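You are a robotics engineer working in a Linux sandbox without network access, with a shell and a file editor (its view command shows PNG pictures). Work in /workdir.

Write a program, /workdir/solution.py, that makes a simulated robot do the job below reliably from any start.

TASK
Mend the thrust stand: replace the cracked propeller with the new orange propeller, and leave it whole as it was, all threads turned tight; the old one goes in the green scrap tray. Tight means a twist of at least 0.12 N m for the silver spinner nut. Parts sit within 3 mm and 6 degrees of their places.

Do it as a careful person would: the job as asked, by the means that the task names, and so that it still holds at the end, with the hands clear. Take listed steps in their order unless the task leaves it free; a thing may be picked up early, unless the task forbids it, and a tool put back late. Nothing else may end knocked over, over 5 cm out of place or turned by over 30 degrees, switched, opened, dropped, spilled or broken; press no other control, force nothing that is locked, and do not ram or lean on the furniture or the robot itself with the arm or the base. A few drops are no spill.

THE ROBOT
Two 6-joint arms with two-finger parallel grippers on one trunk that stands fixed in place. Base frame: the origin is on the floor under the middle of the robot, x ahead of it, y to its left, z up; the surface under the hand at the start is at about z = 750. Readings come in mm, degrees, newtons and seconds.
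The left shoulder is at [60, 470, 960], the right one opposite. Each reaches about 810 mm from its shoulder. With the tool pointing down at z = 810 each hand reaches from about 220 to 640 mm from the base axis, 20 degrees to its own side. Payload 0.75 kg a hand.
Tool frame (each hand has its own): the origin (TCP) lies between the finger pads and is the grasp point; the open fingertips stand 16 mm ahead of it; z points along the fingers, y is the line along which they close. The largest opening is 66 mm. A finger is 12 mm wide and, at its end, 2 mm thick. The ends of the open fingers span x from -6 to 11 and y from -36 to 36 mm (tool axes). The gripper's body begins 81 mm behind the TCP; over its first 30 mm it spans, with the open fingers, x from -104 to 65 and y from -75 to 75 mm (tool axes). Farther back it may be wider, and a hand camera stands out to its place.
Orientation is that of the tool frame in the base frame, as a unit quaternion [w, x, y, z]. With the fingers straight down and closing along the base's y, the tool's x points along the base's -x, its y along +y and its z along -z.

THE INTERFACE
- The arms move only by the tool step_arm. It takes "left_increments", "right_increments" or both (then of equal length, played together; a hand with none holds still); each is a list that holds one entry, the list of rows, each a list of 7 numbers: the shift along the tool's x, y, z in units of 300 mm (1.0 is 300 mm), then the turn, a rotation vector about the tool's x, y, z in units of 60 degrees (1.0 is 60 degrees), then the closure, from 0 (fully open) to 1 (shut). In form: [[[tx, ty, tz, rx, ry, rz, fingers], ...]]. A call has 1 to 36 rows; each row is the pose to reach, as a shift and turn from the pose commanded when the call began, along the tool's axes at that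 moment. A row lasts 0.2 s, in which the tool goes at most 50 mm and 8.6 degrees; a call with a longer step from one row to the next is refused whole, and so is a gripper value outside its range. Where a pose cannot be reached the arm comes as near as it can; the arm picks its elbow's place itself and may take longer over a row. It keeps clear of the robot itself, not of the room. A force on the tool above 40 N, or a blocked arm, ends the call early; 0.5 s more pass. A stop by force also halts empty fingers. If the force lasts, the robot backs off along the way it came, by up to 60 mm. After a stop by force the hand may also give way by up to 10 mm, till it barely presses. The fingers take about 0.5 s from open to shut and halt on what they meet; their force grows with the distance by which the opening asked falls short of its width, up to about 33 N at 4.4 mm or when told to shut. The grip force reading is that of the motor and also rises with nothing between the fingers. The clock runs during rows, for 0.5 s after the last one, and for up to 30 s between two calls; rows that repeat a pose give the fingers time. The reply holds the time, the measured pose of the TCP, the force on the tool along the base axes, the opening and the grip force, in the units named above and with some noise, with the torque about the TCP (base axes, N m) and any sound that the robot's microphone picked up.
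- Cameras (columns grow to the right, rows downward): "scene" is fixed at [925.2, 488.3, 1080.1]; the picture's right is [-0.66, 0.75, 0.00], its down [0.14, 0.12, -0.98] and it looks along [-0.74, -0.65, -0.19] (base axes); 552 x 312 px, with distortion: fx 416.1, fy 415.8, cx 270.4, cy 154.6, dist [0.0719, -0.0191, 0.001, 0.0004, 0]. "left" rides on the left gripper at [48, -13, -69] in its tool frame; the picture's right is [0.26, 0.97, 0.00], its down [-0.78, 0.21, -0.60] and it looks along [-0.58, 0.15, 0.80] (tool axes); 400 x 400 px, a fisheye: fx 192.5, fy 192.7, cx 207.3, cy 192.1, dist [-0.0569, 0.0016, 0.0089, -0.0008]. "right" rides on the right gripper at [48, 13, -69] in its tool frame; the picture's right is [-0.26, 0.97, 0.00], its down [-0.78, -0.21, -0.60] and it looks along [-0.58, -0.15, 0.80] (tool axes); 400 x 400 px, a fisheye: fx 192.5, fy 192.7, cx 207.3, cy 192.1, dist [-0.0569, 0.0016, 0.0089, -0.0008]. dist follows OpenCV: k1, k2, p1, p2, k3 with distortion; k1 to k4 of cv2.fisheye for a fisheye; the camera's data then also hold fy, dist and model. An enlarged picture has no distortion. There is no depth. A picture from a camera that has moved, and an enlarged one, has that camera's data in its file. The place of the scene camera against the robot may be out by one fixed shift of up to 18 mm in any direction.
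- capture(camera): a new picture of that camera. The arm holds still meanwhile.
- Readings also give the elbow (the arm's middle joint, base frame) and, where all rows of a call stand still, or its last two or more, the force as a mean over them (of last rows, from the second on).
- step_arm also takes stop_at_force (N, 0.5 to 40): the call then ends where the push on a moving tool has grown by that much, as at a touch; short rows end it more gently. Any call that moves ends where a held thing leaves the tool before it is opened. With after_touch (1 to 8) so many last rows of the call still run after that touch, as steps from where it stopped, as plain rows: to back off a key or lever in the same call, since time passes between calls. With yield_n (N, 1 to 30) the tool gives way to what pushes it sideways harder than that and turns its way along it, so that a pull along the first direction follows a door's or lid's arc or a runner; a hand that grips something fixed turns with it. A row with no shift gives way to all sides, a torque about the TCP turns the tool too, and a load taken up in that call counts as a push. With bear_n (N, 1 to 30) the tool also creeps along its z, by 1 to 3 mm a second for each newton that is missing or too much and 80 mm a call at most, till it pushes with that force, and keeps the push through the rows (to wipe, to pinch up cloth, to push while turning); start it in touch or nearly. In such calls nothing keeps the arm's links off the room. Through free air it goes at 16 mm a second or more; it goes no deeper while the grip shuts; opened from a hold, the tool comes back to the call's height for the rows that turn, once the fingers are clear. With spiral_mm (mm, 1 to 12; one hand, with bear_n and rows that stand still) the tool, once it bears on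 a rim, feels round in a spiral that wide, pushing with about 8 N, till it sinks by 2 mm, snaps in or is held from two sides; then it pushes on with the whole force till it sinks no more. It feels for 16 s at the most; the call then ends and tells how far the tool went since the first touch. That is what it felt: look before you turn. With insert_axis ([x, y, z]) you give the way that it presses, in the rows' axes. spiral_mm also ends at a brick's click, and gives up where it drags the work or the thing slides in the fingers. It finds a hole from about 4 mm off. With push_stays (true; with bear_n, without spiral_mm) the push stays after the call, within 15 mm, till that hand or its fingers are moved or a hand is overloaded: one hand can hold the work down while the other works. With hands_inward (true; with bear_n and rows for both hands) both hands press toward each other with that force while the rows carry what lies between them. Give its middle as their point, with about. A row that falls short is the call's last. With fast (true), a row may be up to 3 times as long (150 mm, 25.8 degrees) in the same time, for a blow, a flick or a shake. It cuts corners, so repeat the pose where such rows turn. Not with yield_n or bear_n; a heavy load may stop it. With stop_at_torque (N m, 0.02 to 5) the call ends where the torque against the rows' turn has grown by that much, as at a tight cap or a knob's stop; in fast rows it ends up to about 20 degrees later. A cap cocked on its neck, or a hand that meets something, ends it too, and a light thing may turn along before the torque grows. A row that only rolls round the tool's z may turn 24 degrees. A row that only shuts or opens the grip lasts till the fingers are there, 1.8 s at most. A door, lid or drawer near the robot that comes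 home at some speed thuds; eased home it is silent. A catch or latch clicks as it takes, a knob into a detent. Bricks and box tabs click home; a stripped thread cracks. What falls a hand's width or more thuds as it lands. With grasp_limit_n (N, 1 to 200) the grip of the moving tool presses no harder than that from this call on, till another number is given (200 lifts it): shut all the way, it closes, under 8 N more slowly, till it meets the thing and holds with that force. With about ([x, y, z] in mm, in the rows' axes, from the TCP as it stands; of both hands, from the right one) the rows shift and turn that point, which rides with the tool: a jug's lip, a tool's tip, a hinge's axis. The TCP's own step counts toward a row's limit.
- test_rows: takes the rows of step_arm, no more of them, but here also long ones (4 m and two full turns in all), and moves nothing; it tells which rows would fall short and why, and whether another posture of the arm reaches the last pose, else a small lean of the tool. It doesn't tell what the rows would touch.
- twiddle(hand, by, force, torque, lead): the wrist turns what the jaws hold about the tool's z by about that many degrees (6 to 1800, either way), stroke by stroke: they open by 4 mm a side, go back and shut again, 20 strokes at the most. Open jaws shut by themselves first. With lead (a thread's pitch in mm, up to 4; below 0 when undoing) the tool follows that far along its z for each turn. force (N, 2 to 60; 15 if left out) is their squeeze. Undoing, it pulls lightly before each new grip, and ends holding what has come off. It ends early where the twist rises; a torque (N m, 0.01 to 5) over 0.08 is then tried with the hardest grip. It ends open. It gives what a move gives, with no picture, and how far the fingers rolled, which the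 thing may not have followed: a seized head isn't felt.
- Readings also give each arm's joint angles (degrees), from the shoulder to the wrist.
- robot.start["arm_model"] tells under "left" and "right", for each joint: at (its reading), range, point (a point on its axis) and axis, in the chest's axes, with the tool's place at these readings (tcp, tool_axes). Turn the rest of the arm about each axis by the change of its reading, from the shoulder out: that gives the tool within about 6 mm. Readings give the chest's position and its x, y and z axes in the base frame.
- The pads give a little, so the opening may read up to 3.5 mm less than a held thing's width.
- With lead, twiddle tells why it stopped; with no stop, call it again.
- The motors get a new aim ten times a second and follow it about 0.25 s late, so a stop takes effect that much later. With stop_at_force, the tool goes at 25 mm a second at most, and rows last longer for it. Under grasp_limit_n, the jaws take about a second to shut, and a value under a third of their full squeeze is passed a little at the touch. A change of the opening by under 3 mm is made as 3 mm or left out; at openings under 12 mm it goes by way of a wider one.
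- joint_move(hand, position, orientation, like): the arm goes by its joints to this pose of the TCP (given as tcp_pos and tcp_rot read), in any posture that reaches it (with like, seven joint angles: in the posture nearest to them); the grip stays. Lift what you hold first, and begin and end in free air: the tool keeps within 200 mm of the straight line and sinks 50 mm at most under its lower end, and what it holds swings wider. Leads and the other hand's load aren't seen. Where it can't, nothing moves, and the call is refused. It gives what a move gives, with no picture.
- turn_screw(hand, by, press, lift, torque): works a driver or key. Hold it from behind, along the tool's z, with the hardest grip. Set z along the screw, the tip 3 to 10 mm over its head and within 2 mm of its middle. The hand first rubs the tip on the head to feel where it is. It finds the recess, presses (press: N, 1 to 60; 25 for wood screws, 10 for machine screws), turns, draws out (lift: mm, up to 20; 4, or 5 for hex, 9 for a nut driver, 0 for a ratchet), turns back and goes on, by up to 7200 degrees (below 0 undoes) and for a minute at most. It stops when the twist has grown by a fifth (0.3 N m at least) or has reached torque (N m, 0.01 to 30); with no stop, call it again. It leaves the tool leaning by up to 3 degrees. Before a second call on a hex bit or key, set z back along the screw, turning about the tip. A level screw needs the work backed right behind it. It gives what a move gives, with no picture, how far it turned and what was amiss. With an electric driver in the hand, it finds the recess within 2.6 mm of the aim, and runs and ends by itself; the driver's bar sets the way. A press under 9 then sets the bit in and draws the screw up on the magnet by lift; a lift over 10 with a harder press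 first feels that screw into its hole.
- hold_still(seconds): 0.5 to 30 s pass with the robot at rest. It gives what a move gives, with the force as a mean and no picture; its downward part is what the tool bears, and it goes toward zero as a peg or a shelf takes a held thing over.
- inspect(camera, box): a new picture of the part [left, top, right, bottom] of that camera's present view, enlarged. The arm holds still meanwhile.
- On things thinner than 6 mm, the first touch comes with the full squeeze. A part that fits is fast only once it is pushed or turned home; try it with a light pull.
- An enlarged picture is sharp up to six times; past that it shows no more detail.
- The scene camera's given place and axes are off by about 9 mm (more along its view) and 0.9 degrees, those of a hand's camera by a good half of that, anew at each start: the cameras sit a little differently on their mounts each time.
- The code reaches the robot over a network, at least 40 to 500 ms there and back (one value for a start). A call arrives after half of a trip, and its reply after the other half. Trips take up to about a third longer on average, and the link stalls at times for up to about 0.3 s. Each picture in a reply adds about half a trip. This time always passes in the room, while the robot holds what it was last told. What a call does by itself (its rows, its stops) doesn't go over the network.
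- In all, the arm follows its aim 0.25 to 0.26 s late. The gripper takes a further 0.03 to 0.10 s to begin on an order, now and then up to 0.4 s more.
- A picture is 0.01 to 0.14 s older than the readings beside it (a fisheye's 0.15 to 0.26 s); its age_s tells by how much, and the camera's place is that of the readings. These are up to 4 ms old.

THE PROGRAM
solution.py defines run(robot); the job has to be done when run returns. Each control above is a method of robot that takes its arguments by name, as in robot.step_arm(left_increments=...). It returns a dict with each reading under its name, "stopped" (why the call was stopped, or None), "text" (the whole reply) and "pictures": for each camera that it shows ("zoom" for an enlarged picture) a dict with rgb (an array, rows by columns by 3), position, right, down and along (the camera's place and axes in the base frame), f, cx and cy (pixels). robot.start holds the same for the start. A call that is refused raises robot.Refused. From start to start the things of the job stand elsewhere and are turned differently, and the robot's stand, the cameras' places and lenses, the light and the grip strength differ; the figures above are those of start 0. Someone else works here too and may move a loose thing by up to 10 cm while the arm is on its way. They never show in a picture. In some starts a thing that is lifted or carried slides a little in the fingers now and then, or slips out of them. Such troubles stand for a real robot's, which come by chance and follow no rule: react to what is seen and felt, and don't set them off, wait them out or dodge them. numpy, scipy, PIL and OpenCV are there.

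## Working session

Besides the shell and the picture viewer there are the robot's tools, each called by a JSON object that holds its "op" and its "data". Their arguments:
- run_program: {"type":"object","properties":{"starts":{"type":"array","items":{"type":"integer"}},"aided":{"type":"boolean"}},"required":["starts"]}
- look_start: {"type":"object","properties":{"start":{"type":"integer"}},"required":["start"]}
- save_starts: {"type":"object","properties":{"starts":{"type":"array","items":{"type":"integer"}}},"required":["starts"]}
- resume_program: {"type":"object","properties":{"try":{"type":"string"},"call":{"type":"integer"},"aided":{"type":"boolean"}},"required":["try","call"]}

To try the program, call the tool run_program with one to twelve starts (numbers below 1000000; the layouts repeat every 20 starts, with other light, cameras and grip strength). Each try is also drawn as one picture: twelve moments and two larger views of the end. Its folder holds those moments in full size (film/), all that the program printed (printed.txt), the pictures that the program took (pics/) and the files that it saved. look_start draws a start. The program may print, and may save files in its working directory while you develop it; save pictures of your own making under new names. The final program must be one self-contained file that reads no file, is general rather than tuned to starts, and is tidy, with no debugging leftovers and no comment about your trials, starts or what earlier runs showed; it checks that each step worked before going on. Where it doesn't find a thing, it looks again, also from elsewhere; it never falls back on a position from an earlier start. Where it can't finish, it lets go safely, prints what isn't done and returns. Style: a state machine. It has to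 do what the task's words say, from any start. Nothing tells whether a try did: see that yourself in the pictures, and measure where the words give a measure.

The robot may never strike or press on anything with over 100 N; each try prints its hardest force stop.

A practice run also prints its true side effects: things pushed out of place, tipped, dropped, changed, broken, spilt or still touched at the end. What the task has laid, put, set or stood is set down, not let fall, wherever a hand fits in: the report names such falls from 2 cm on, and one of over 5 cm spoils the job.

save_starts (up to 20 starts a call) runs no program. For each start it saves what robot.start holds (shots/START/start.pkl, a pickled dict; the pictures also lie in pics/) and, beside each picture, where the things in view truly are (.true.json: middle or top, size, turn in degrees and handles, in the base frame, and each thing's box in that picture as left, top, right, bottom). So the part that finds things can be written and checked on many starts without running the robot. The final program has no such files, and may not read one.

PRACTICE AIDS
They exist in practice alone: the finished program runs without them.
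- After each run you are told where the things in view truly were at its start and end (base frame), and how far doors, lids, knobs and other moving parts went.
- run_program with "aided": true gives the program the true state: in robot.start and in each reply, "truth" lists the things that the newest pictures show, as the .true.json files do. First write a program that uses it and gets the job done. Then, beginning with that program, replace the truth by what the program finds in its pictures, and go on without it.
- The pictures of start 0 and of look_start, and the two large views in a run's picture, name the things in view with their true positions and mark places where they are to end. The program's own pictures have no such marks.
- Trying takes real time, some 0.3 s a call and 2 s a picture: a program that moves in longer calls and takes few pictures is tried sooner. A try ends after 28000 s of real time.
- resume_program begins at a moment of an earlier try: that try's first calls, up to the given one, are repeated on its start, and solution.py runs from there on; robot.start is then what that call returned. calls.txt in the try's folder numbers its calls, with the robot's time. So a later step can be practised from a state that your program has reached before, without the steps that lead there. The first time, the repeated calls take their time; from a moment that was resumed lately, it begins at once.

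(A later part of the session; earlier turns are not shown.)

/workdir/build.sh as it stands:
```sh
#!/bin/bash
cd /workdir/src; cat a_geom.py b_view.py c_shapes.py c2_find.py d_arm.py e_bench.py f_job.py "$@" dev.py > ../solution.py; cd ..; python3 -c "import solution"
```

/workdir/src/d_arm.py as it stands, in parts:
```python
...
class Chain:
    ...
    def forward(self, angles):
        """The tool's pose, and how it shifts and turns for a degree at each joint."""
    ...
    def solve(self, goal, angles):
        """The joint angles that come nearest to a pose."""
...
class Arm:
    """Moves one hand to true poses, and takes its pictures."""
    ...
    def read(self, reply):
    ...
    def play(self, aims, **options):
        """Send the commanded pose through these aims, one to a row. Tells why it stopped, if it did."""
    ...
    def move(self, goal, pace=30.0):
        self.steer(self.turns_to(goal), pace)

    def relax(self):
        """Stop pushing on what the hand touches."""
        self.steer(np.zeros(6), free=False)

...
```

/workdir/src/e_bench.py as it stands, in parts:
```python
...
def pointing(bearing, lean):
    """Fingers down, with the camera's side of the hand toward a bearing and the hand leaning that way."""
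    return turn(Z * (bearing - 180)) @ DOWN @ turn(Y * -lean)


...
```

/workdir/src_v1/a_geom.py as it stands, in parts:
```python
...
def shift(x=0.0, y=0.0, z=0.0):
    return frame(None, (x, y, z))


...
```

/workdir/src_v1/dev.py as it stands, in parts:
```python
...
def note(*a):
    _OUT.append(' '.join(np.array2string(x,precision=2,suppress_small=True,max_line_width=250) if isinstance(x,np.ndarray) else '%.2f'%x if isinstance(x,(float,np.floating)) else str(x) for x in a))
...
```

{"op": "run_program", "data": {"starts": [7], "aided": true}}

```text
start 7: the program ran to its end; ended at 625 s after 479 calls; force stops 0; side effects: ts nut is still touched; picture: runs/014_start7/film.png
truly, at the start (base frame, mm): new orange propeller middle [327.0, 176.0, 772.0], turned 24.0 degrees; blue thrust washer middle [325.0, 30.0, 848.0], turned -90.0 degrees; silver spinner nut middle [325.0, 30.0, 867.0], turned -90.0 degrees; cracked propeller middle [325.0, 30.0, 839.0], turned -90.0 degrees; green scrap tray top [346.0, -190.0, 754.0], turned -89.0 degrees; propeller peg middle [327.0, 176.0, 763.0], turned -66.0 degrees; thrust stand middle [325.0, 30.0, 806.0], turned -90.0 degrees; green scrap tray middle [346.0, -190.0, 761.0], turned -89.0 degrees; red propeller nut middle [586.0, -179.0, 947.0], turned -90.0 degrees; motor bell middle [586.0, -179.0, 925.0], turned to 0.0 degrees (shut 0.0, open 360.0); roll stick middle [295.0, 402.0, 816.0], turned to -0.0 degrees (shut -25.0, open 25.0); long-nose pliers middle [595.0, -205.0, 759.0], turned -85.0 degrees; pliers handle middle [612.0, -189.0, 759.0], turned to -0.0 degrees (shut 0.0, open 35.0); transmitter power button middle [295.0, 450.0, 792.0], slid to -0.0 (shut 0.0, open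 2.0); radio transmitter middle [317.0, 450.0, 771.0], turned -90.0 degrees; blue spudger middle [652.0, -143.0, 757.0], turned -106.0 degrees
truly, at the end (base frame, mm): new orange propeller middle [325.0, 30.0, 839.0], turned -91.0 degrees; blue thrust washer middle [325.0, 29.0, 848.0], turned -85.0 degrees; silver spinner nut middle [327.0, 25.0, 881.0], turned 97.0 degrees; cracked propeller middle [349.0, -161.0, 758.0], turned -180.0 degrees; green scrap tray top [346.0, -179.0, 754.0], turned -89.0 degrees; thrust stand middle [325.0, 30.0, 806.0], turned -90.0 degrees; propeller peg middle [327.0, 176.0, 763.0], turned -66.0 degrees; green scrap tray middle [346.0, -179.0, 761.0], turned -89.0 degrees; red propeller nut middle [586.0, -520.0, 947.0], turned -90.0 degrees; motor bell middle [586.0, -520.0, 925.0], turned to 0.0 degrees (shut 0.0, open 360.0); motor bell middle [586.0, -179.0, 925.0], turned to 0.0 degrees (shut 0.0, open 360.0); red propeller nut middle [586.0, -179.0, 947.0], turned -90.0 degrees; spare radio receiver middle [570.0, -494.0, 763.0], turned -63.0 degrees; long-nose pliers middle [595.0, -205.0, 759.0], turned -85.0 degrees; voltage checker middle [660.0, 151.0, 756.0], turned -10.0 degrees; pliers handle middle [612.0, -189.0, 759.0], turned to -0.0 degrees (shut 0.0, open 35.0)
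truly, parts that move: motor bell turns from 0 (shut) to 360 (open) degrees: 0 at the start, 0 to 0 on the way, 0 at the end; roll stick turns from -25 (shut) to 25 (open) degrees: -0 at the start, -0 to -0 on the way, -0 at the end; pliers handle turns from 0 (shut) to 35 (open) degrees: -0 at the start, -0 to -0 on the way, -0 at the end; transmitter power button slides from 0 (shut) to 2 (open) mm: -0 at the start, -0 to -0 on the way, -0 at the end; throttle stick turns from -25 (shut) to 25 (open) degrees: -25 at the start, -25 to -25 on the way, -25 at the end; arming switch turns from -25 (shut) to 25 (open) degrees: -25 at the start, -25 to -25 on the way, -25 at the end; tare button slides from 0 (shut) to 2 (open) mm: -0 at the start, -0 to -0 on the way, -0 at the end; motor bell turns from 0 (shut) to 360 (open) degrees: 0 at the start, 0 to 0 on the way, 0 at the end
 in fit_nut
    self.mount(self.bench.nut, SEAT["nut"] + THREAD_LENGTH)
    ~~~~~~~~~~^^^^^^^^^^^^^^^^^^^^^^^^^^^^^^^^^^^^^^^^^^^^^
  File "solution.py", line 1276, in mount
    raise Mishap(f"the {part.name} does not go over the shaft")
<run_path>.Mishap: the spinner nut does not go over the shaft
```

```bash
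cd /workdir; grep -v "    #" runs/014_start7/notes.txt | cut -c1-130 | sed -n '/===== unscrew/,/===== park_nut/p' | grep -v "see_stand\|fit_part" | head -75; echo; grep -v "    #\|settle\|slide\|T#" runs/014_start7/notes.txt | cut -c1-130 | sed -n '/===== park_nut/,$p' | head -150
```

```text
===== unscrew
  settle [-1.94  0.57  1.07 -0.12 -0.19 -0.  ] 2.20 -1.07
  settle [ 0.04 -0.02  1.21 -0.32 -0.72  0.01] 0.21 -1.21
  settle [ 0.35 -0.95  0.83 -0.43 -0.68  0.01] 0.84 -0.83
  settle [-0.19  0.32  0.6  -0.17 -0.66  0.01] 0.49 -0.60
    T#51 nut:(325, 30, 868, -140, 0)
STROKE -1 329.58 None torque 0.10 21.20
nut seen 103.73 [  0.71   0.07 104.72  -0.04  -0.37  -0.  ]
  settle [-1.32  1.21  0.74  0.03 -0.41 -0.  ] 1.93 -0.74
  settle [ 0.06  0.52  0.47 -0.18 -0.95 -0.09] 0.60 -0.47
    T#58 nut:(325, 30, 869, -173, 0)
STROKE -1 329.93 None torque 0.07 22.40
nut seen 104.47 [  0.72  -0.42 105.66  -0.22  -0.2   -0.  ]
  settle [-0.96  0.03  1.09 -0.14 -0.87 -0.  ] 1.09 -1.09
  settle [-0.39 -0.37  1.07 -0.22 -1.08  0.  ] 0.53 -1.07
  settle [-0.28 -0.46  0.87 -0.22 -1.08  0.  ] 0.49 -0.87
    T#66 nut:(325, 30, 869, 158, 0)
STROKE -1 329.77 None torque 0.05 22.80
nut seen 105.20 [  0.83  -0.42 106.52  -0.03  -0.39  -0.  ]
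  settle [-0.61 -0.26  1.01 -0.16 -1.09 -0.01] 0.71 -1.01
  settle [-0.04 -0.32  0.87 -0.13 -1.35 -0.04] 0.21 -0.87
    T#72 nut:(325, 30, 869, 159, 0)
    T#73 nut:(325, 30, 870, 130, 0)
STROKE -1 329.20 None torque 0.11 21.20
nut seen 105.93 [  1.02  -0.39 107.24  -0.7   -0.34  -0.  ]
  settle [-0.86  0.    0.83 -0.09 -1.2  -0.01] 0.96 -0.83
  settle [ 0.2   1.01  0.74  0.15 -1.53 -0.  ] 1.14 -0.74
  settle [ 0.98 -0.69  0.78 -0.25 -1.62  0.  ] 1.06 -0.78
  settle [-1.97 -0.27  2.93 -0.17 -0.07 -0.05] 2.29 -2.93
  settle [ 0.84 -0.62  2.83 -0.31 -0.76 -0.25] 0.57 -2.83
  settle [ 0.75 -0.42  2.53 -0.31 -0.76 -0.25] 0.49 -2.53
  settle [ 0.52 -0.39  1.93 -0.16 -0.69 -0.25] 0.33 -1.93
  settle [ 0.52 -0.38  1.53 -0.16 -0.69 -0.25] 0.39 -1.53
  settle [ 0.52 -0.48  1.53 -0.16 -0.69 -0.25] 0.43 -1.53
  settle [ 0.86 -1.02  1.23 -0.31 -0.76 -0.24] 1.09 -1.23
  settle [-1.52 -0.76  0.92 -0.21 -0.18  0.01] 1.72 -0.92
  settle [-0.04  0.01  0.75 -0.08 -0.48 -0.14] 0.19 -0.75
    T#90 nut:(325, 30, 871, 97, 0)
STROKE -1 328.88 None torque 0.13 22.40
nut seen 106.66 [  1.11  -0.47 107.9   -0.9   -0.78   0.  ]
  settle [-1.   -0.4   0.91  0.04 -0.41 -0.  ] 1.12 -0.91
  settle [ 1.07 -0.76  0.83 -0.06 -0.99  0.01] 1.17 -0.83
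  settle [-0.03 -0.06  0.97  0.06 -0.67 -0.1 ] 0.16 -0.97
    T#98 nut:(325, 30, 872, 67, 0)
STROKE -1 329.42 None torque 0.11 22.80
nut seen 107.39 [  0.99  -0.48 108.56  -0.26  -0.41   0.  ]
  settle [-1.87  0.59  0.89  0.34 -0.2   0.  ] 2.10 -0.89
  settle [-0.4   0.76  1.13  0.46 -0.5  -0.15] 1.08 -1.13
  settle [ 0.51  0.27  0.89  0.34 -0.82 -0.14] 0.60 -0.89
    T#105 nut:(325, 30, 872, 68, 0)
    T#106 nut:(325, 30, 872, 39, 2)
STROKE -1 329.55 None torque 0.06 21.20
    T#107 nut:(325, 30, 872, 39, 0)
nut seen 108.00 [  1.1   -0.62 108.95  -1.01  -0.46   0.  ]
  settle [-1.05 -0.31  0.05  0.46 -0.87 -0.  ] 1.10 -0.05
  settle [ 0.89 -0.47  0.17  0.4  -1.34 -0.21] 0.98 -0.17
  settle [-0.31  0.66 -0.21  0.63 -1.06 -0.11] 0.69 0.21
    T#114 nut:(325, 30, 873, 8, 1)
STROKE -1 329.35 None torque 0.09 22.40
    T#115 nut:(325, 30, 872, 8, 0)
nut seen 108.00 [  0.71  -0.36 109.11  -1.22  -0.79  -0.  ]
===== park_nut

===== park_nut
PLAN spinner nut left cost 17.11 lean 0 bearing 119.50 goal [450.98  48.95 750.     0.     0.    57.73]
see_stand left False 0.88 176 tilt [ 0.25 -0.04] z 749.48 moved [ 1.29 -1.19 -0.03]
see_stand left False 0.83 157 tilt [0.26 0.3 ] z 749.45 moved [ 0.53 -0.35  0.1 ]
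fit_part spinner nut hand 0.70 67 [-1.13  1.58  2.99  1.29  0.64  0.  ]
held [ 1.39 -0.09 17.32] axis [-0.03  0.01 -1.  ] x [-0.49  0.87  0.02]
on stand? [ -1.13   1.58 110.99   1.29   0.64   0.  ]
fit_part spinner nut hand 0.71 67 [-0.05  0.27 -1.91  1.81  0.43 -0.  ]
held [ 1.71 -0.01 19.21] axis [-0.06 -0.   -1.  ] x [-0.49  0.87  0.03]
clutter 0.04
fit_part spinner nut bench 0.59 79 [ 0.76 -0.57  2.18 -0.64 -0.42  0.  ]
===== park_washer
PLAN thrust washer left cost 18.32 lean 0 bearing 119.50 goal [456.55 127.47 750.     0.     0.    -2.2 ]
see_stand left False 0.90 221 tilt [-0.19 -0.08] z 748.58 moved [-0.02  0.08 -0.03]
see_stand left False 0.83 198 tilt [-0.01 -0.04] z 750.23 moved [-0.19  0.03  0.02]
fit_part thrust washer hand 0.84 53 [ 0.36 -0.74  0.69  0.06 -0.09 -0.  ]
held [ 2.35  0.2  18.19] axis [ 0.   -0.01 -1.  ] x [-0.49  0.87 -0.01]
on stand? [ 0.36 -0.74 94.69  0.06 -0.09 -0.  ]
fit_part thrust washer hand 0.98 64 [-0.11  0.09 -3.53 -0.23  0.33  0.  ]
held [ 2.48  0.17 21.73] axis [ 0. -0. -1.] x [-0.49  0.87 -0.  ]
clutter 0.04
fit_part thrust washer bench 0.97 90 [-0.11  0.03  0.25  0.1  -0.06  0.  ]
===== scrap
PLAN cracked propeller right cost 14.62 lean 5 bearing 180 goal [ 349.9  -198.67  754.      0.      0.     -3.  ]
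see_stand right False 0.91 215 tilt [ 0.   -0.44] z 750.27 moved [ -4.1  -10.39   0.09]
see_stand right False 0.81 173 tilt [0.08 0.14] z 749.73 moved [ 0.97 -0.03  0.03]
fit_part cracked propeller hand 0.78 42 [-0.33 -0.18  1.27 -0.31  0.56  0.  ]
held [ 3.21  0.08 17.97] axis [-0.1  0.  -1. ] x [-1.    0.02  0.1 ]
on stand? [ 0.18 -0.33 86.27 -0.69  0.2  90.2 ]
fit_part cracked propeller hand 0.98 53 [ 0.02 -0.06 -0.16  0.01 -0.25 -0.  ]
held [ 3.2   0.02 18.13] axis [-0.09 -0.   -1.  ] x [-1.    0.03  0.09]
match tray [ 346.9  -171.67  750.      0.      0.     -6.  ] 0.43
see_tray 0.76 32 [ 351.59 -181.82  749.41   -0.13   -0.21   -1.92]
fit_part cracked propeller tray 0.96 82 [ 0.    8.77  0.78  0.03 -0.44  0.  ]
===== fit_propeller
match propeller [337.9  182.33 768.     0.     0.    21.  ] 0.87
PLAN new propeller left cost 10.11 lean 0 bearing 180 goal [328.64  22.94 835.    -0.    -0.   -93.09]
fit_part new propeller peg 0.95 80 [-4.27 -0.79 -0.13 -0.3  -0.11  0.  ]
fit_part new propeller peg 0.98 82 [ 0.37  0.26 -0.08 -0.18  0.08  0.  ]
fit_part new propeller hand 0.96 53 [-0.18  0.42  1.04 -0.3   0.29  0.  ]
held [ 2.22  0.11 17.28] axis [-0.    0.01 -1.  ] x [-1.  0.  0.]
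on stand? [ -1.66 157.92  19.04  -0.36   0.22  24.15]
see_stand left False 0.87 94 tilt [-0.24 -0.05] z 749.65 moved [ 3.32 10.1  -0.06]
fit_part new propeller hand 0.95 52 [-0.02 -0.02 -0.02 -0.07  0.12  0.  ]
held [ 2.24  0.09 17.3 ] axis [-0.01  0.01 -1.  ] x [-1.    0.01  0.01]
see_stand left False 0.84 96 tilt [0.25 0.  ] z 749.82 moved [-0.43 -0.03 -0.04]
MOUNT new propeller (0, 0) depth 5.86 [  0.01  -0.68 105.14  -0.62   0.63 -90.42]
SEAT 85.00 [  0.46  -0.37  85.94  -0.67   0.34 -90.73]
see_stand left False 0.80 169 tilt [0.19 0.15] z 750.77 moved [ 0.37 -0.43 -0.14]
fit_part new propeller stand 0.82 69 [-0.22  0.11  0.51 -0.04  0.09 -0.  ]
SEATED [  0.11   0.21  85.51   0.04   0.1  -91.71]
===== fit_washer
match washer [459.2  126.15 750.     0.     0.   -90.  ] 0.67
PLAN thrust washer left cost 2.44 lean 0 bearing 210 goal [331.9   32.58 844.    -0.    -0.   -93.33]
fit_part thrust washer bench 0.97 90 [ 1.23  0.11 -0.36  0.14 -0.03  0.  ]
fit_part thrust washer bench 0.98 91 [-0.17 -0.08  0.77  0.2  -0.08 -0.  ]
fit_part thrust washer hand 0.98 62 [ 0.09 -0.68  0.07  0.05 -0.07 -0.  ]
held [ 2.54  0.16 17.17] axis [ 0.01  0.   -1.  ] x [-0.87 -0.5  -0.01]
on stand? [121.94  98.56   0.07  -0.02  -0.09 -87.17]
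see_stand left False 0.88 196 tilt [-0.13 -0.  ] z 749.01 moved [ 0.64 -0.36  0.02]
fit_part thrust washer hand 1.00 63 [-0.08 -0.07  0.18 -0.19  0.14  0.  ]
held [ 2.65  0.14 16.98] axis [ 0.  0. -1.] x [-0.87 -0.5  -0.  ]
see_stand left False 0.87 164 tilt [ 0.07 -0.06] z 749.59 moved [-0.34  0.44  0.04]
MOUNT thrust washer (0, 0) depth -1.50 [  1.67  -1.35 112.5    0.06   0.94 -90.19]
fit_part thrust washer hand 0.97 61 [ 0.07  0.05 -0.2   0.15  0.07 -0.  ]
held [ 2.56  0.15 17.19] axis [ 0.  0. -1.] x [-0.87 -0.5  -0.  ]
see_stand left False 0.85 153 tilt [0.1  0.06] z 750.42 moved [-0.13 -0.07  0.09]
MOUNT thrust washer (0, 0) depth 6.54 [ -0.41   0.18 104.46  -0.28   1.1  -90.61]
SEAT 94.00 [  0.26  -0.21  94.56  -0.3    0.82 -90.52]
see_stand left False 0.83 197 tilt [-0.09 -0.19] z 750.38 moved [-0.19 -0.13 -0.05]
fit_part thrust washer stand 0.88 82 [-0.14  0.01  0.32 -0.3  -0.   -0.  ]
SEATED [  0.01   0.14  94.32  -0.24   0.24 -90.5 ]
===== fit_nut
match nut [452.33  46.83 750.     0.     0.   -90.  ] 0.67
PLAN spinner nut left cost 4.79 lean 0 bearing 180 goal [331.87  32.45 858.     0.     0.   -63.24]
fit_part spinner nut bench 0.86 120 [ 1.1   0.7   1.24  0.07  0.05 -0.  ]
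fit_part spinner nut bench 0.76 108 [-0.16 -0.42  0.03 -0.2   0.44 -0.  ]
fit_part spinner nut hand 0.72 70 [ 0.22 -0.07  0.51 -0.12  0.72  0.  ]
held [ 0.46 -0.07 19.42] axis [-0.01 -0.   -1.  ] x [-1.    0.01  0.01]
on stand? [119.9   18.96   0.51   0.45   0.67 -87.26]
see_stand left False 0.84 200 tilt [0.05 0.04] z 748.45 moved [ 0.03 -0.12 -0.06]
fit_part spinner nut hand 0.68 69 [-0.13 -0.39 -8.4  -1.69  1.31  0.  ]
held [ 0.69 -0.45 27.82] axis [-0.04  0.03 -1.  ] x [-1.    0.01  0.04]
see_stand left False 0.90 173 tilt [ 0.13 -0.09] z 750.45 moved [-0.09  0.18  0.01]
MOUNT spinner nut (0, 0) depth -1.49 [  0.08  -2.89 112.49  -1.69   0.15 -59.33]
fit_part spinner nut hand 0.66 67 [-0.09  0.    0.13 -0.02  0.11 -0.  ]
held [ 0.78 -0.45 27.68] axis [-0.04  0.03 -1.  ] x [-1.    0.01  0.04]
see_stand left False 0.82 159 tilt [ 0.04 -0.02] z 749.61 moved [-0.33 -0.3   0.04]
MOUNT spinner nut (0, 0) depth -2.23 [  0.32  -3.16 113.23  -1.32   0.03 -59.98]
fit_part spinner nut hand 0.68 68 [-0.16  0.06  0.04  0.21  0.65  0.  ]
held [ 0.94 -0.38 27.64] axis [-0.05  0.03 -1.  ] x [-1.    0.01  0.05]
see_stand left False 0.87 169 tilt [-0.08  0.03] z 750.25 moved [ 0.09  0.12 -0.01]
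MOUNT spinner nut (0.8, 0) depth -1.92 [  1.62   1.22 112.92   0.66   0.21 -60.57]
fit_part spinner nut hand 0.69 69 [-0.04 -0.03  0.05 -0.05  0.04  0.  ]
held [ 0.98 -0.41 27.59] axis [-0.05  0.03 -1.  ] x [-1.    0.01  0.05]
see_stand left False 0.83 164 tilt [ 0.01 -0.07] z 749.78 moved [ 0.34 -0.09  0.05]
MOUNT spinner nut (-0.8, 0) depth 1.04 [ -0.79   1.49 109.96   0.33   0.8  -60.44]
fit_part spinner nut hand 0.68 68 [-0.13 -0.1  -0.12 -0.48  0.67  0.  ]
held [ 1.12 -0.51 27.71] axis [-0.06  0.03 -1.  ] x [-1.    0.01  0.06]
see_stand left False 0.84 166 tilt [ 0.11 -0.01] z 750.00 moved [-0.09  0.1  -0.02]
MOUNT spinner nut (0, 0.8) depth 1.21 [ -0.94   1.29 109.79   0.19   0.91 -60.22]
fit_part spinner nut hand 0.70 71 [-0.19 -0.11 -0.12 -0.42  0.72  0.  ]
held [ 1.31 -0.63 27.81] axis [-0.07  0.04 -1.  ] x [-1.    0.01  0.07]
see_stand left False 0.84 167 tilt [-0.04  0.08] z 750.04 moved [-0.03  0.08 -0.03]
MOUNT spinner nut (0, -0.8) depth -1.97 [  1.89  -4.13 112.97  -0.34  -0.34 -60.63]
Traceback (most recent call last):
  File "solution.py", line 1450, in run
    try: _main(r)
         ~~~~~^^^
  File "solution.py", line 1418, in run
    state = getattr(job, state)()
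  File "solution.py", line 1390, in fit_nut
    self.mount(self.bench.nut, SEAT["nut"] + THREAD_LENGTH)
    ~~~~~~~~~~^^^^^^^^^^^^^^^^^^^^^^^^^^^^^^^^^^^^^^^^^^^^^
  File "solution.py", line 1276, in mount
    raise Mishap(f"the {part.name} does not go over the shaft")
<run_path>.Mishap: the spinner nut does not go over the shaft
```

View /workdir/runs/014_start7/film.png

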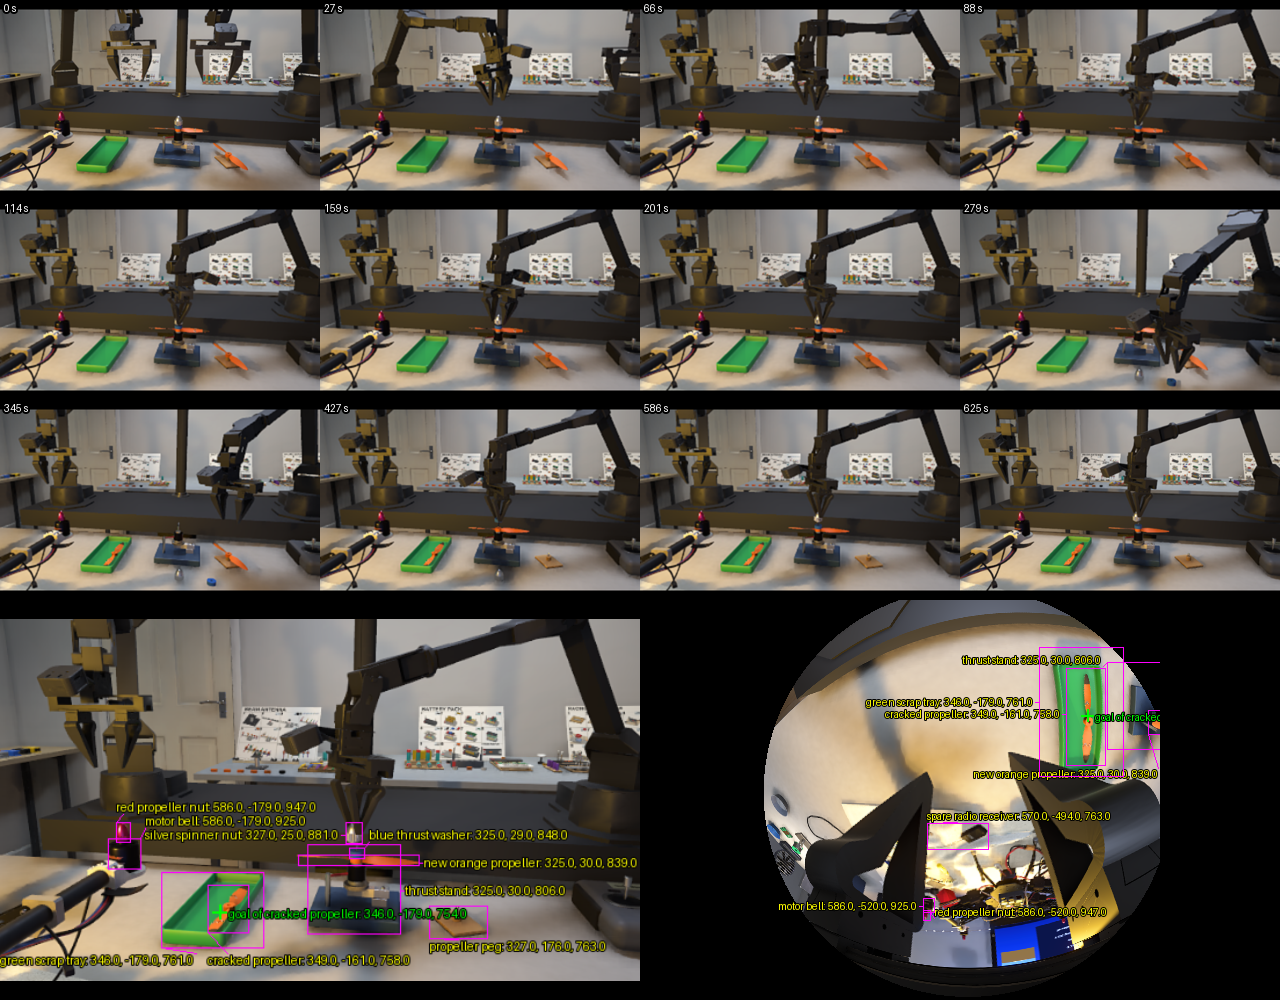

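```bash
cd /workdir; grep -v "    #" runs/014_start7/notes.txt | cut -c1-130 | sed -n '/see_tray/,/===== fit_prop/p'; grep -v "    #" runs/014_start7/notes.txt | cut -c1-130 | sed -n '/===== fit_washer/,$p' | grep -v "fit_part\|held" | sed -n '18,125p'
```

```text
see_tray 0.76 32 [ 351.59 -181.82  749.41   -0.13   -0.21   -1.92]
    T#218 old:(344, -176, 782, 179, 1)
    T#219 old:(347, -173, 769, 180, 0)
    T#220 old:(347, -172, 766, 179, 0)
  slide 2.50 2.99 [ 0.19 -0.63] [-2.  -2.3  1.8]
    T#221 old:(348, -172, 764, 180, 1)
  slide 5.00 4.87 [-0.06 -1.06] [-0.1  0.5  1.8]
    T#222 old:(348, -171, 761, 180, 1)
  slide 7.50 7.43 [-0.71 -1.82] [1.4 0.8 2.6]
    T#223 old:(348, -171, 759, 180, 1)
  slide 10.00 10.05 [-0.09 -1.5 ] [ 0.6 -0.8  3.6]
  slide 12.50 10.02 [-0.54 -1.93] [-2.4 -2.6  6.1]
    T#225 old:(349, -170, 759, 180, 1)
  slide 15.00 10.27 [-1.63 -3.08] [-0.5 -2.3  9.9]
    T#227 old:(349, -161, 758, -180, 0) tray:(346, -179, 761, -89, 0)
fit_part cracked propeller tray 0.96 82 [ 0.    8.77  0.78  0.03 -0.44  0.  ]
===== fit_propeller
    T#302 washer:(321, 29, 903, -85, 0)
see_stand left False 0.88 196 tilt [-0.13 -0.  ] z 749.01 moved [ 0.64 -0.36  0.02]
    T#305 washer:(327, 28, 871, -85, 0)
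    T#306 washer:(326, 28, 870, -85, 0)
see_stand left False 0.87 164 tilt [ 0.07 -0.06] z 749.59 moved [-0.34  0.44  0.04]
  settle [-1.46  1.55 -6.36 -0.12 -0.05 -0.16] 1.06 2.36
    T#307 washer:(326, 30, 869, -85, 1)
  settle [-0.54 -0.24 -5.04 -0.55 -0.33 -0.16] 1.03 1.04
    T#308 washer:(325, 30, 869, -85, 1)
  settle [-0.18 -0.15 -5.05 -0.67 -0.53 -0.3 ] 0.98 1.05
    T#309 washer:(326, 29, 870, -85, 0)
  settle [-0.34  0.6  -5.06 -0.45 -0.39 -0.15] 0.23 1.06
    T#310 washer:(326, 29, 868, -85, 0)
  slide 2.00 1.70 [-0.62  0.1 ] [-1.6  3.6  1.8]
    T#311 washer:(327, 28, 867, -85, 0)
  slide 4.00 2.81 [-0.86  0.6 ] [-2.   2.2  1.8]
    T#312 washer:(327, 28, 866, -85, 0)
  slide 6.00 3.50 [-1.27  0.8 ] [-1.9  2.8  5.3]
  slide 8.00 3.50 [-1.48  1.09] [-4.7  8.3  4.5]
    T#314 washer:(327, 28, 866, -85, 1)
  slide 10.00 3.49 [-1.65  1.29] [-3.1  5.5  6.2]
    T#315 washer:(327, 27, 866, -85, 0)
  slide 12.00 3.69 [-1.75  1.69] [-3.6  4.6  8.4]
    T#316 washer:(327, 28, 866, -85, 1)
MOUNT thrust washer (0, 0) depth -1.50 [  1.67  -1.35 112.5    0.06   0.94 -90.19]
    T#317 washer:(327, 28, 869, -85, 1)
  slide 3.00 3.31 [-0.45  0.6 ] [-1.1  2.9 -4.3]
    T#318 washer:(327, 28, 870, -85, 1)
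  slide 6.00 3.90 [-0.27  0.7 ] [  6.1 -11.   -1.6]
    T#319 washer:(327, 28, 874, -85, 1)
  slide 9.00 7.90 [-0.16  0.26] [ 0.9 -1.4 -4.5]
    T#321 washer:(326, 30, 868, -85, 0)
see_stand left False 0.85 153 tilt [0.1  0.06] z 750.42 moved [-0.13 -0.07  0.09]
  settle [-1.22 -0.15 -2.74 -0.14  0.08  0.15] 1.13 -1.26
    T#323 washer:(326, 29, 868, -85, 0)
  settle [-1.01  0.18 -2.56 -0.04  0.02  0.15] 0.81 -1.44
  settle [-1.01  0.18 -2.56 -0.04  0.02  0.15] 0.81 -1.44
    T#325 washer:(324, 30, 868, -85, 0)
  settle [ 0.39 -0.09 -2.7  -0.11 -0.34  0.15] 0.83 -1.30
    T#326 washer:(325, 29, 868, -85, 0)
  settle [-0.35  0.21 -2.7  -0.05 -0.24  0.25] 0.24 -1.30
    T#327 washer:(326, 29, 866, -85, 0)
  slide 2.00 2.01 [-0.65  0.5 ] [-3.4  5.4  1.2]
    T#328 washer:(326, 29, 865, -85, 0)
  slide 4.00 2.62 [-0.53  0.36] [-3.5  5.8  1.6]
    T#329 washer:(325, 30, 861, -85, 1)
  slide 6.00 6.31 [ 0.6  -0.41] [-4.7  6.2 -0.1]
    T#330 washer:(325, 30, 859, -85, 1)
  slide 8.00 9.27 [ 0.74 -0.4 ] [-4.3  7.  -0.3]
MOUNT thrust washer (0, 0) depth 6.54 [ -0.41   0.18 104.46  -0.28   1.1  -90.61]
    T#331 washer:(325, 29, 857, -85, 1)
  slide 2.50 1.78 [-0.35  0.34] [ 0.9 -0.6  3. ]
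    T#332 washer:(325, 29, 854, -85, 1)
  slide 5.00 4.78 [-0.47  0.33] [0.4 0.  3.9]
    T#333 washer:(325, 29, 851, -85, 1)
  slide 7.50 7.38 [-0.47  0.52] [ 0.  -1.   2.8]
    T#334 washer:(325, 29, 849, -85, 1)
  slide 10.00 9.69 [-0.56  0.37] [ 1.9 -0.1  3.3]
    T#335 new:(325, 30, 839, -91, 1)
  slide 12.50 9.98 [-0.69  0.41] [ 3.4 -5.4  5.6]
    T#336 washer:(325, 29, 848, -85, 1)
  slide 15.00 10.09 [-0.75  0.52] [ 2.4 -2.3 13.8]
    T#337 new:(325, 30, 840, -91, 1) washer:(325, 29, 849, -85, 1)
SEAT 94.00 [  0.26  -0.21  94.56  -0.3    0.82 -90.52]
    T#338 new:(325, 30, 839, -91, 0) washer:(325, 30, 848, -85, 0)
see_stand left False 0.83 197 tilt [-0.09 -0.19] z 750.38 moved [-0.19 -0.13 -0.05]
SEATED [  0.01   0.14  94.32  -0.24   0.24 -90.5 ]
===== fit_nut
match nut [452.33  46.83 750.     0.     0.   -90.  ] 0.67
PLAN spinner nut left cost 4.79 lean 0 bearing 180 goal [331.87  32.45 858.     0.     0.   -63.24]
  settle [ 1.41 -0.88  2.08 -0.31 -0.5   0.46] 0.97 -2.08
  settle [ 0.75 -0.15  2.28 -0.16 -0.34  0.37] 0.51 -2.28
  settle [ 0.98 -0.36  1.78 -0.23 -0.42  0.46] 0.58 -1.78
  settle [ 0.85 -0.15  1.28 -0.16 -0.34  0.46] 0.59 -1.28
  settle [ 0.42  0.17  0.47 -0.07 -0.26  0.46] 0.43 -0.47
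    T#356 nut:(446, 42, 764, 68, 0)
on stand? [119.9   18.96   0.51   0.45   0.67 -87.26]
    T#359 nut:(445, 44, 765, 68, 0)
  slide 3.00 0.49 [ 0.93 -1.25] [-0.3  0.4 -3.1]
    T#360 nut:(444, 45, 767, 68, 1)
  slide 6.00 2.18 [ 1.97 -2.29] [-0.6  0.5 -4.9]
    T#361 nut:(445, 43, 771, 68, 0)
  slide 9.00 6.79 [ 0.33 -0.71] [  8.  -10.8  -3.4]
    T#362 nut:(445, 43, 775, 68, 0)
  slide 12.00 10.29 [ 0.85 -1.1 ] [ 7.6 -8.8 -3.1]
    T#363 nut:(446, 42, 779, 68, 0)
  slide 15.00 14.27 [-0.31 -0.09] [-1.2  0.9 -4. ]
    T#364 nut:(446, 42, 907, 70, 2)
    T#365 nut:(324, 25, 904, 96, 1)
see_stand left False 0.84 200 tilt [0.05 0.04] z 748.45 moved [ 0.03 -0.12 -0.06]
    T#368 nut:(328, 31, 879, 97, 2)
see_stand left False 0.90 173 tilt [ 0.13 -0.09] z 750.45 moved [-0.09  0.18  0.01]
  settle [-2.48 -1.71 -5.05  0.05 -0.14 -0.48] 3.18 1.05
    T#370 nut:(326, 28, 879, 97, 2)
  settle [-0.86  1.03 -4.63  0.74 -0.55 -0.64] 0.63 0.63
    T#371 nut:(326, 29, 879, 97, 2)
  settle [-0.42  0.19 -4.71  0.58 -0.6  -0.79] 0.46 0.71
    T#372 nut:(326, 28, 879, 97, 2)
  settle [-0.21  0.56 -4.76  0.78 -0.71 -0.89] 0.19 0.76
    T#373 nut:(325, 27, 878, 97, 2)
  slide 2.00 0.86 [0.26 0.87] [-0.6  2.   0.6]
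    T#374 nut:(325, 28, 876, 97, 2)
  slide 4.00 2.55 [0.38 0.96] [-1.   1.7  1.7]
    T#375 nut:(325, 27, 875, 97, 2)
  slide 6.00 3.25 [0.37 1.45] [-1.5  1.3  3.5]
    T#376 nut:(326, 27, 875, 98, 2)
  slide 8.00 3.22 [0.17 1.79] [-1.8  3.1  4.2]
  slide 10.00 3.22 [0.17 1.79] [-1.8  5.4  5.5]
```

```bash
cd /workdir; cat > src/x4.py <<'EOF'

def run(robot):
    a=Arm(robot,"left")
    g=shift(325,30,930)@pointing(120,0)
    a.move(g); a.move(shift(z=-10)@g); a.relax()
    ch=a.chain
    def show(tag,rep):
        pose,J=ch.forward(a.angles); rr=pose[:3,:3]@ch.wrist
        tau=-(J[:3]*180/np.pi+np.cross(J[3:].T,rr).T).T@a.force/1000
        note(tag,rep['time_s'],np.array(rep['left_joint angles'])[ch.used],a.reading[:3,3],tau[:3],np.array(rep['left_torque']))
    def step(rows):
        return a.read(robot.step_arm(left_increments=[[list(r)+[0.0] for r in rows]]))
    for k in range(14): show('still1',step([[0.]*6]))
    for k in range(8): show('hold',a.read(robot.hold_still(seconds=0.5)))
    for k in range(8): show('still10',step([[0.]*6]*10))
    for k in range(16): show('tiny1',step([[0,0,(-1)**k*0.1/300,0,0,0]]))
    for k in range(12): show('roll1',step([[0,0,0,0,0,(-1)**k*5/60]]))
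    for k in range(6): show('hold',a.read(robot.hold_still(seconds=0.5)))
EOF
./build.sh x4.py
```

```text
(no output)
```

{"op": "run_program", "data": {"starts": [7], "aided": true}}

```text
start 7: the program ran to its end; ended at 77 s after 67 calls; force stops 0; side effects: none; picture: runs/015_start7/film.png
truly, at the start (base frame, mm): new orange propeller middle [327.0, 176.0, 772.0], turned 24.0 degrees; blue thrust washer middle [325.0, 30.0, 848.0], turned -90.0 degrees; silver spinner nut middle [325.0, 30.0, 867.0], turned -90.0 degrees; cracked propeller middle [325.0, 30.0, 839.0], turned -90.0 degrees; green scrap tray top [346.0, -190.0, 754.0], turned -89.0 degrees; propeller peg middle [327.0, 176.0, 763.0], turned -66.0 degrees; thrust stand middle [325.0, 30.0, 806.0], turned -90.0 degrees; green scrap tray middle [346.0, -190.0, 761.0], turned -89.0 degrees; red propeller nut middle [586.0, -179.0, 947.0], turned -90.0 degrees; motor bell middle [586.0, -179.0, 925.0], turned to 0.0 degrees (shut 0.0, open 360.0); roll stick middle [295.0, 402.0, 816.0], turned to -0.0 degrees (shut -25.0, open 25.0); long-nose pliers middle [595.0, -205.0, 759.0], turned -85.0 degrees; pliers handle middle [612.0, -189.0, 759.0], turned to -0.0 degrees (shut 0.0, open 35.0); transmitter power button middle [295.0, 450.0, 792.0], slid to -0.0 (shut 0.0, open 2.0); radio transmitter middle [317.0, 450.0, 771.0], turned -90.0 degrees; blue spudger middle [652.0, -143.0, 757.0], turned -106.0 degrees
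truly, at the end (base frame, mm): new orange propeller middle [327.0, 176.0, 772.0], turned 24.0 degrees; blue thrust washer middle [325.0, 30.0, 848.0], turned -90.0 degrees; silver spinner nut middle [325.0, 30.0, 867.0], turned -90.0 degrees; cracked propeller middle [325.0, 30.0, 839.0], turned -90.0 degrees; green scrap tray top [346.0, -190.0, 754.0], turned -89.0 degrees; thrust stand middle [325.0, 30.0, 806.0], turned -90.0 degrees; propeller peg middle [327.0, 176.0, 763.0], turned -66.0 degrees; green scrap tray middle [346.0, -190.0, 761.0], turned -89.0 degrees; red propeller nut middle [586.0, -179.0, 947.0], turned -90.0 degrees; motor bell middle [586.0, -179.0, 925.0], turned to 0.0 degrees (shut 0.0, open 360.0); long-nose pliers middle [595.0, -205.0, 759.0], turned -85.0 degrees; pliers handle middle [612.0, -189.0, 759.0], turned to -0.0 degrees (shut 0.0, open 35.0); roll stick middle [295.0, 402.0, 816.0], turned to -0.0 degrees (shut -25.0, open 25.0); voltage checker middle [660.0, 151.0, 756.0], turned -10.0 degrees; blue spudger middle [652.0, -143.0, 757.0], turned -106.0 degrees; transmitter power button middle [295.0, 450.0, 792.0], slid to -0.0 (shut 0.0, open 2.0)
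truly, parts that move: motor bell turns from 0 (shut) to 360 (open) degrees: 0 at the start, 0 to 0 on the way, 0 at the end; roll stick turns from -25 (shut) to 25 (open) degrees: -0 at the start, -0 to -0 on the way, -0 at the end; pliers handle turns from 0 (shut) to 35 (open) degrees: -0 at the start, -0 to -0 on the way, -0 at the end; transmitter power button slides from 0 (shut) to 2 (open) mm: -0 at the start, -0 to -0 on the way, -0 at the end
```

```bash
cd /workdir; grep -v "T#" runs/015_start7/notes.txt | cut -c1-150
```

```text
still1 5.90 [58.9 34.4 65.5  0.  80.  -1.3] [325.9  29.5 922.4] [-0.6  -0.11 -0.65] [-0.1  -0.06  0.01]
still1 6.70 [58.9 34.4 65.5  0.  80.  -1.3] [325.9  29.5 922.5] [-0.48 -0.4  -0.65] [-0.04 -0.06  0.06]
still1 7.50 [58.9 34.4 65.5  0.  80.  -1.3] [326.   29.4 922.6] [-0.06 -0.73 -0.87] [-0.07 -0.05  0.02]
still1 8.40 [58.9 34.4 65.5  0.  80.  -1.3] [326.   29.4 922.7] [ 0.3   0.07 -0.44] [-0.08 -0.07  0.03]
still1 9.20 [58.9 34.4 65.4  0.  80.  -1.3] [326.1  29.4 922.7] [-0.31 -0.22 -0.43] [-0.09 -0.06  0.02]
still1 10.00 [58.9 34.4 65.4  0.  80.  -1.3] [326.1  29.3 922.8] [-0.13 -0.28 -0.69] [-0.05 -0.03  0.02]
still1 10.80 [58.9 34.4 65.4  0.  80.  -1.3] [326.1  29.2 922.9] [-0.26  0.03 -0.19] [-0.07 -0.01  0.04]
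still1 11.70 [58.9 34.4 65.4  0.  80.  -1.3] [326.2  29.2 923. ] [-0.58  0.14 -0.32] [-0.07 -0.04 -0.02]
still1 12.50 [58.9 34.4 65.4  0.  80.  -1.3] [326.2  29.1 923. ] [ 0.02 -0.71 -0.64] [-0.03 -0.02  0.  ]
still1 13.30 [58.9 34.4 65.4  0.  80.  -1.3] [326.3  29.1 923.1] [-0.03  0.38 -0.07] [-0.07  0.02  0.04]
still1 14.10 [58.9 34.4 65.4  0.  80.  -1.3] [326.3  29.1 923.1] [ 0.08 -0.2  -0.49] [-0.05 -0.01  0.04]
still1 15.00 [58.9 34.4 65.4  0.  80.  -1.3] [326.3  29.1 923.2] [-0.36 -0.3  -0.45] [-0.03 -0.06  0.  ]
still1 15.80 [58.9 34.4 65.4  0.  80.  -1.3] [326.3  29.1 923.2] [-0.25 -0.03 -0.13] [-0.07 -0.05  0.04]
still1 16.60 [58.8 34.4 65.3  0.  80.  -1.3] [326.4  29.1 923.3] [-0.1  -0.19 -0.26] [-0.02  0.    0.01]
hold 17.70 [58.8 34.4 65.3  0.  80.  -1.3] [326.4  29.  923.3] [-0.12 -0.05 -0.17] [-0.02 -0.03  0.02]
hold 18.80 [58.8 34.4 65.3  0.  80.  -1.3] [326.5  29.  923.4] [ 0.19 -0.26 -0.24] [-0.03 -0.04  0.05]
hold 19.90 [58.8 34.4 65.3  0.  80.  -1.3] [326.5  29.  923.4] [ 0.23 -0.07 -0.12] [-0.04 -0.04  0.03]
hold 21.10 [58.8 34.4 65.3  0.  80.  -1.3] [326.6  29.  923.3] [-0.39 -0.25 -0.24] [-0.03 -0.03  0.06]
hold 22.20 [58.8 34.4 65.3  0.  80.  -1.3] [326.7  29.  923.3] [ 0.06 -0.55 -0.37] [-0.02 -0.05  0.01]
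hold 23.30 [58.8 34.4 65.3  0.  80.  -1.3] [326.7  29.  923.3] [ 0.1   0.21 -0.06] [-0.03 -0.05  0.04]
hold 24.50 [58.8 34.4 65.3  0.  80.  -1.3] [326.7  29.  923.4] [ 0.25 -0.19 -0.17] [-0.03 -0.06  0.02]
hold 25.60 [58.8 34.4 65.3  0.  80.  -1.3] [326.8  29.  923.4] [-0.14  0.14  0.  ] [-0.02 -0.04  0.06]
still10 28.30 [58.8 34.4 65.3  0.  80.  -1.3] [326.8  29.  923.5] [-0.07 -0.06 -0.12] [-0.01 -0.02  0.02]
still10 30.90 [58.8 34.4 65.3  0.  80.  -1.3] [326.9  29.  923.5] [-0.75 -0.22 -0.25] [-0.04 -0.06  0.01]
still10 33.50 [58.8 34.4 65.3  0.  80.  -1.3] [326.9  29.1 923.6] [0. 0. 0.] [0.01 0.   0.04]
still10 36.10 [58.8 34.4 65.3  0.  80.1 -1.3] [327.   29.1 923.6] [0.48 0.22 0.07] [-0.01  0.01  0.01]
still10 38.80 [58.8 34.4 65.3  0.1 80.1 -1.3] [327.   29.1 923.7] [ 0.24 -0.43 -0.19] [ 0.01 -0.02  0.03]
still10 41.40 [58.8 34.4 65.3  0.1 80.1 -1.3] [327.   29.1 923.7] [-0.38  0.26  0.1 ] [-0.02  0.02 -0.02]
still10 44.00 [58.8 34.4 65.3  0.1 80.1 -1.4] [327.1  29.1 923.7] [0.4  0.07 0.02] [ 0.01 -0.06  0.02]
still10 46.70 [58.8 34.4 65.3  0.1 80.1 -1.4] [327.1  29.1 923.8] [-0.05 -0.24 -0.06] [-0.01  0.02  0.04]
tiny1 47.50 [58.8 34.4 65.3  0.1 80.1 -1.4] [327.1  29.1 923.8] [-0.28  0.07 -0.02] [ 0.   -0.03  0.01]
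tiny1 48.30 [58.8 34.4 65.3  0.1 80.1 -1.4] [327.1  29.1 923.8] [-0.03 -0.21 -0.16] [ 0.01 -0.01  0.04]
tiny1 49.20 [58.8 34.4 65.3  0.1 80.1 -1.4] [327.1  29.1 923.8] [ 0.24  0.02 -0.1 ] [-0.01 -0.02  0.02]
tiny1 50.00 [58.8 34.4 65.3  0.1 80.1 -1.4] [327.1  29.1 923.8] [ 0.14 -0.24 -0.06] [-0.04  0.    0.02]
tiny1 50.90 [58.8 34.4 65.3  0.1 80.1 -1.4] [327.1  29.1 923.8] [-0.16 -0.5  -0.3 ] [-0.01 -0.04 -0.02]
tiny1 51.70 [58.8 34.4 65.3  0.1 80.1 -1.4] [327.1  29.1 923.8] [0.41 0.26 0.1 ] [0.01 0.02 0.03]
tiny1 52.50 [58.8 34.4 65.3  0.1 80.1 -1.4] [327.   29.  923.7] [0.07 0.11 0.06] [0.   0.01 0.02]
tiny1 53.30 [58.8 34.4 65.3  0.1 80.1 -1.4] [327.   29.  923.7] [ 0.03 -0.25 -0.1 ] [-0.04  0.01  0.  ]
tiny1 54.10 [58.8 34.4 65.3  0.1 80.1 -1.4] [327.   29.  923.7] [ 0.54 -0.17 -0.04] [-0.02 -0.02  0.02]
tiny1 55.00 [58.8 34.4 65.3  0.1 80.1 -1.4] [327.   29.1 923.7] [0.12 0.14 0.14] [0.   0.   0.03]
tiny1 55.80 [58.8 34.4 65.3  0.1 80.1 -1.4] [327.   29.1 923.7] [-0.27 -0.35 -0.08] [ 0.   -0.02  0.03]
tiny1 56.60 [58.8 34.4 65.3  0.1 80.1 -1.4] [327.   29.1 923.7] [ 0.52 -0.3  -0.13] [ 0.   -0.02  0.03]
tiny1 57.50 [58.8 34.4 65.3  0.1 80.1 -1.4] [327.   29.1 923.7] [ 0.05 -0.12 -0.14] [-0.04  0.03  0.03]
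tiny1 58.30 [58.8 34.4 65.3  0.1 80.1 -1.4] [327.   29.1 923.7] [0.04 0.09 0.06] [0.   0.04 0.05]
tiny1 59.20 [58.8 34.4 65.3  0.1 80.1 -1.4] [327.   29.1 923.7] [-0.64  0.05  0.07] [-0.03  0.01  0.02]
tiny1 60.00 [58.8 34.4 65.3  0.1 80.1 -1.4] [327.   29.1 923.8] [-0.33 -0.11 -0.1 ] [-0.03  0.01  0.02]
roll1 60.80 [58.5 34.4 65.3  0.1 80.1 -5.8] [328.9  30.2 923.9] [0.1  0.23 0.2 ] [0.08 0.16 0.17]
roll1 61.60 [58.5 34.4 65.3  0.1 80.1 -2. ] [329.   30.3 923.9] [ 0.13  0.28 -0.04] [-0.03  0.05 -0.06]
roll1 62.50 [58.5 34.4 65.3  0.1 80.1 -6. ] [329.1  30.3 923.9] [ 0.09 -0.17  0.05] [0.08 0.16 0.19]
roll1 63.30 [58.5 34.4 65.3  0.1 80.1 -1.9] [329.1  30.3 923.9] [ 0.26 -0.4  -0.24] [ 0.02  0.05 -0.1 ]
roll1 64.10 [58.5 34.4 65.3  0.1 80.1 -5.9] [329.1  30.3 923.9] [-0.16  0.63  0.22] [0.07 0.03 0.13]
roll1 64.90 [58.5 34.4 65.3  0.1 80.1 -1.7] [329.1  30.3 924. ] [ 0.38 -0.2   0.02] [ 0.03  0.04 -0.06]
roll1 65.80 [58.5 34.4 65.2  0.1 80.1 -6. ] [329.2  30.3 924. ] [ 0.16 -0.12 -0.14] [0.05 0.17 0.16]
roll1 66.60 [58.5 34.4 65.2  0.1 80.1 -1.9] [329.2  30.3 924. ] [ 0.55 -0.24 -0.06] [ 0.01  0.03 -0.06]
roll1 67.40 [58.5 34.4 65.2  0.1 80.1 -6. ] [329.2  30.3 924. ] [ 0.63 -0.24 -0.15] [0.   0.13 0.2 ]
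roll1 68.20 [58.5 34.4 65.2  0.1 80.1 -1.6] [329.2  30.3 924. ] [0.63 0.52 0.2 ] [ 0.    0.02 -0.04]
roll1 69.20 [58.5 34.4 65.2  0.1 80.1 -6.1] [329.3  30.4 924. ] [ 0.56 -0.1  -0.06] [0.06 0.17 0.19]
roll1 70.00 [58.5 34.4 65.2  0.1 80.1 -1.7] [329.3  30.4 924. ] [ 0.53 -0.05  0.06] [ 0.05  0.03 -0.08]
hold 71.10 [58.5 34.4 65.2  0.1 80.  -1.6] [329.3  30.3 924. ] [ 0.5  -0.01 -0.04] [ 0.02  0.05 -0.09]
hold 72.20 [58.5 34.4 65.2  0.1 80.  -1.6] [329.2  30.3 924. ] [0.42 0.4  0.15] [ 0.    0.04 -0.08]
hold 73.30 [58.5 34.4 65.2  0.1 80.  -1.6] [329.2  30.2 924. ] [ 1.05 -0.46 -0.22] [ 0.    0.02 -0.09]
hold 74.50 [58.5 34.4 65.2  0.1 80.  -1.6] [329.1  30.2 924. ] [ 0.28 -0.02  0.05] [ 0.02  0.04 -0.05]
hold 75.60 [58.5 34.4 65.2  0.  80.  -1.6] [329.1  30.1 924. ] [ 0.02 -0.49 -0.26] [-0.02  0.02 -0.03]
hold 76.70 [58.5 34.4 65.2  0.  80.  -1.6] [329.   30.1 924. ] [-0.09  0.11 -0.03] [ 0.01  0.05 -0.06]
```

```bash
cd /workdir; cat > src/x4.py <<'EOF'

def run(robot):
    a=Arm(robot,"left")
    g=shift(325,30,930)@pointing(120,0)
    a.move(g); a.move(shift(z=-10)@g); a.relax()
    ch=a.chain
    a.read(robot.hold_still(seconds=25))
    q0=ch.solve(a.aim,a.angles); cur=np.zeros(6)
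    def go(d,n,tail=1):
        nonlocal cur
        before=a.angles
        a.play([ch.forward(q0+cur+(d-cur)*min(k/n,1))[0] for k in range(1,n+1+tail)]); cur=np.array(d,float)
        return a.angles-before
    e=np.eye(6)
    for name,j,amp,n in (('J2',1,1.3,1),('J2',1,1.3,6),('J2',1,1.3,30),('J6',5,5,1),('J6',5,5,10),('J5',4,0.6,1),('J5',4,0.6,10)):
        base=a.angles
        for k in range(8):
            d=go(e[j]*amp*(-1)**k,n); note(name,n,d,'  cum',a.angles-base)
        go(np.zeros(6),10); a.read(robot.hold_still(seconds=20)); note('rest',a.angles-q0)
EOF
./build.sh x4.py
```

```text
(no output)
```

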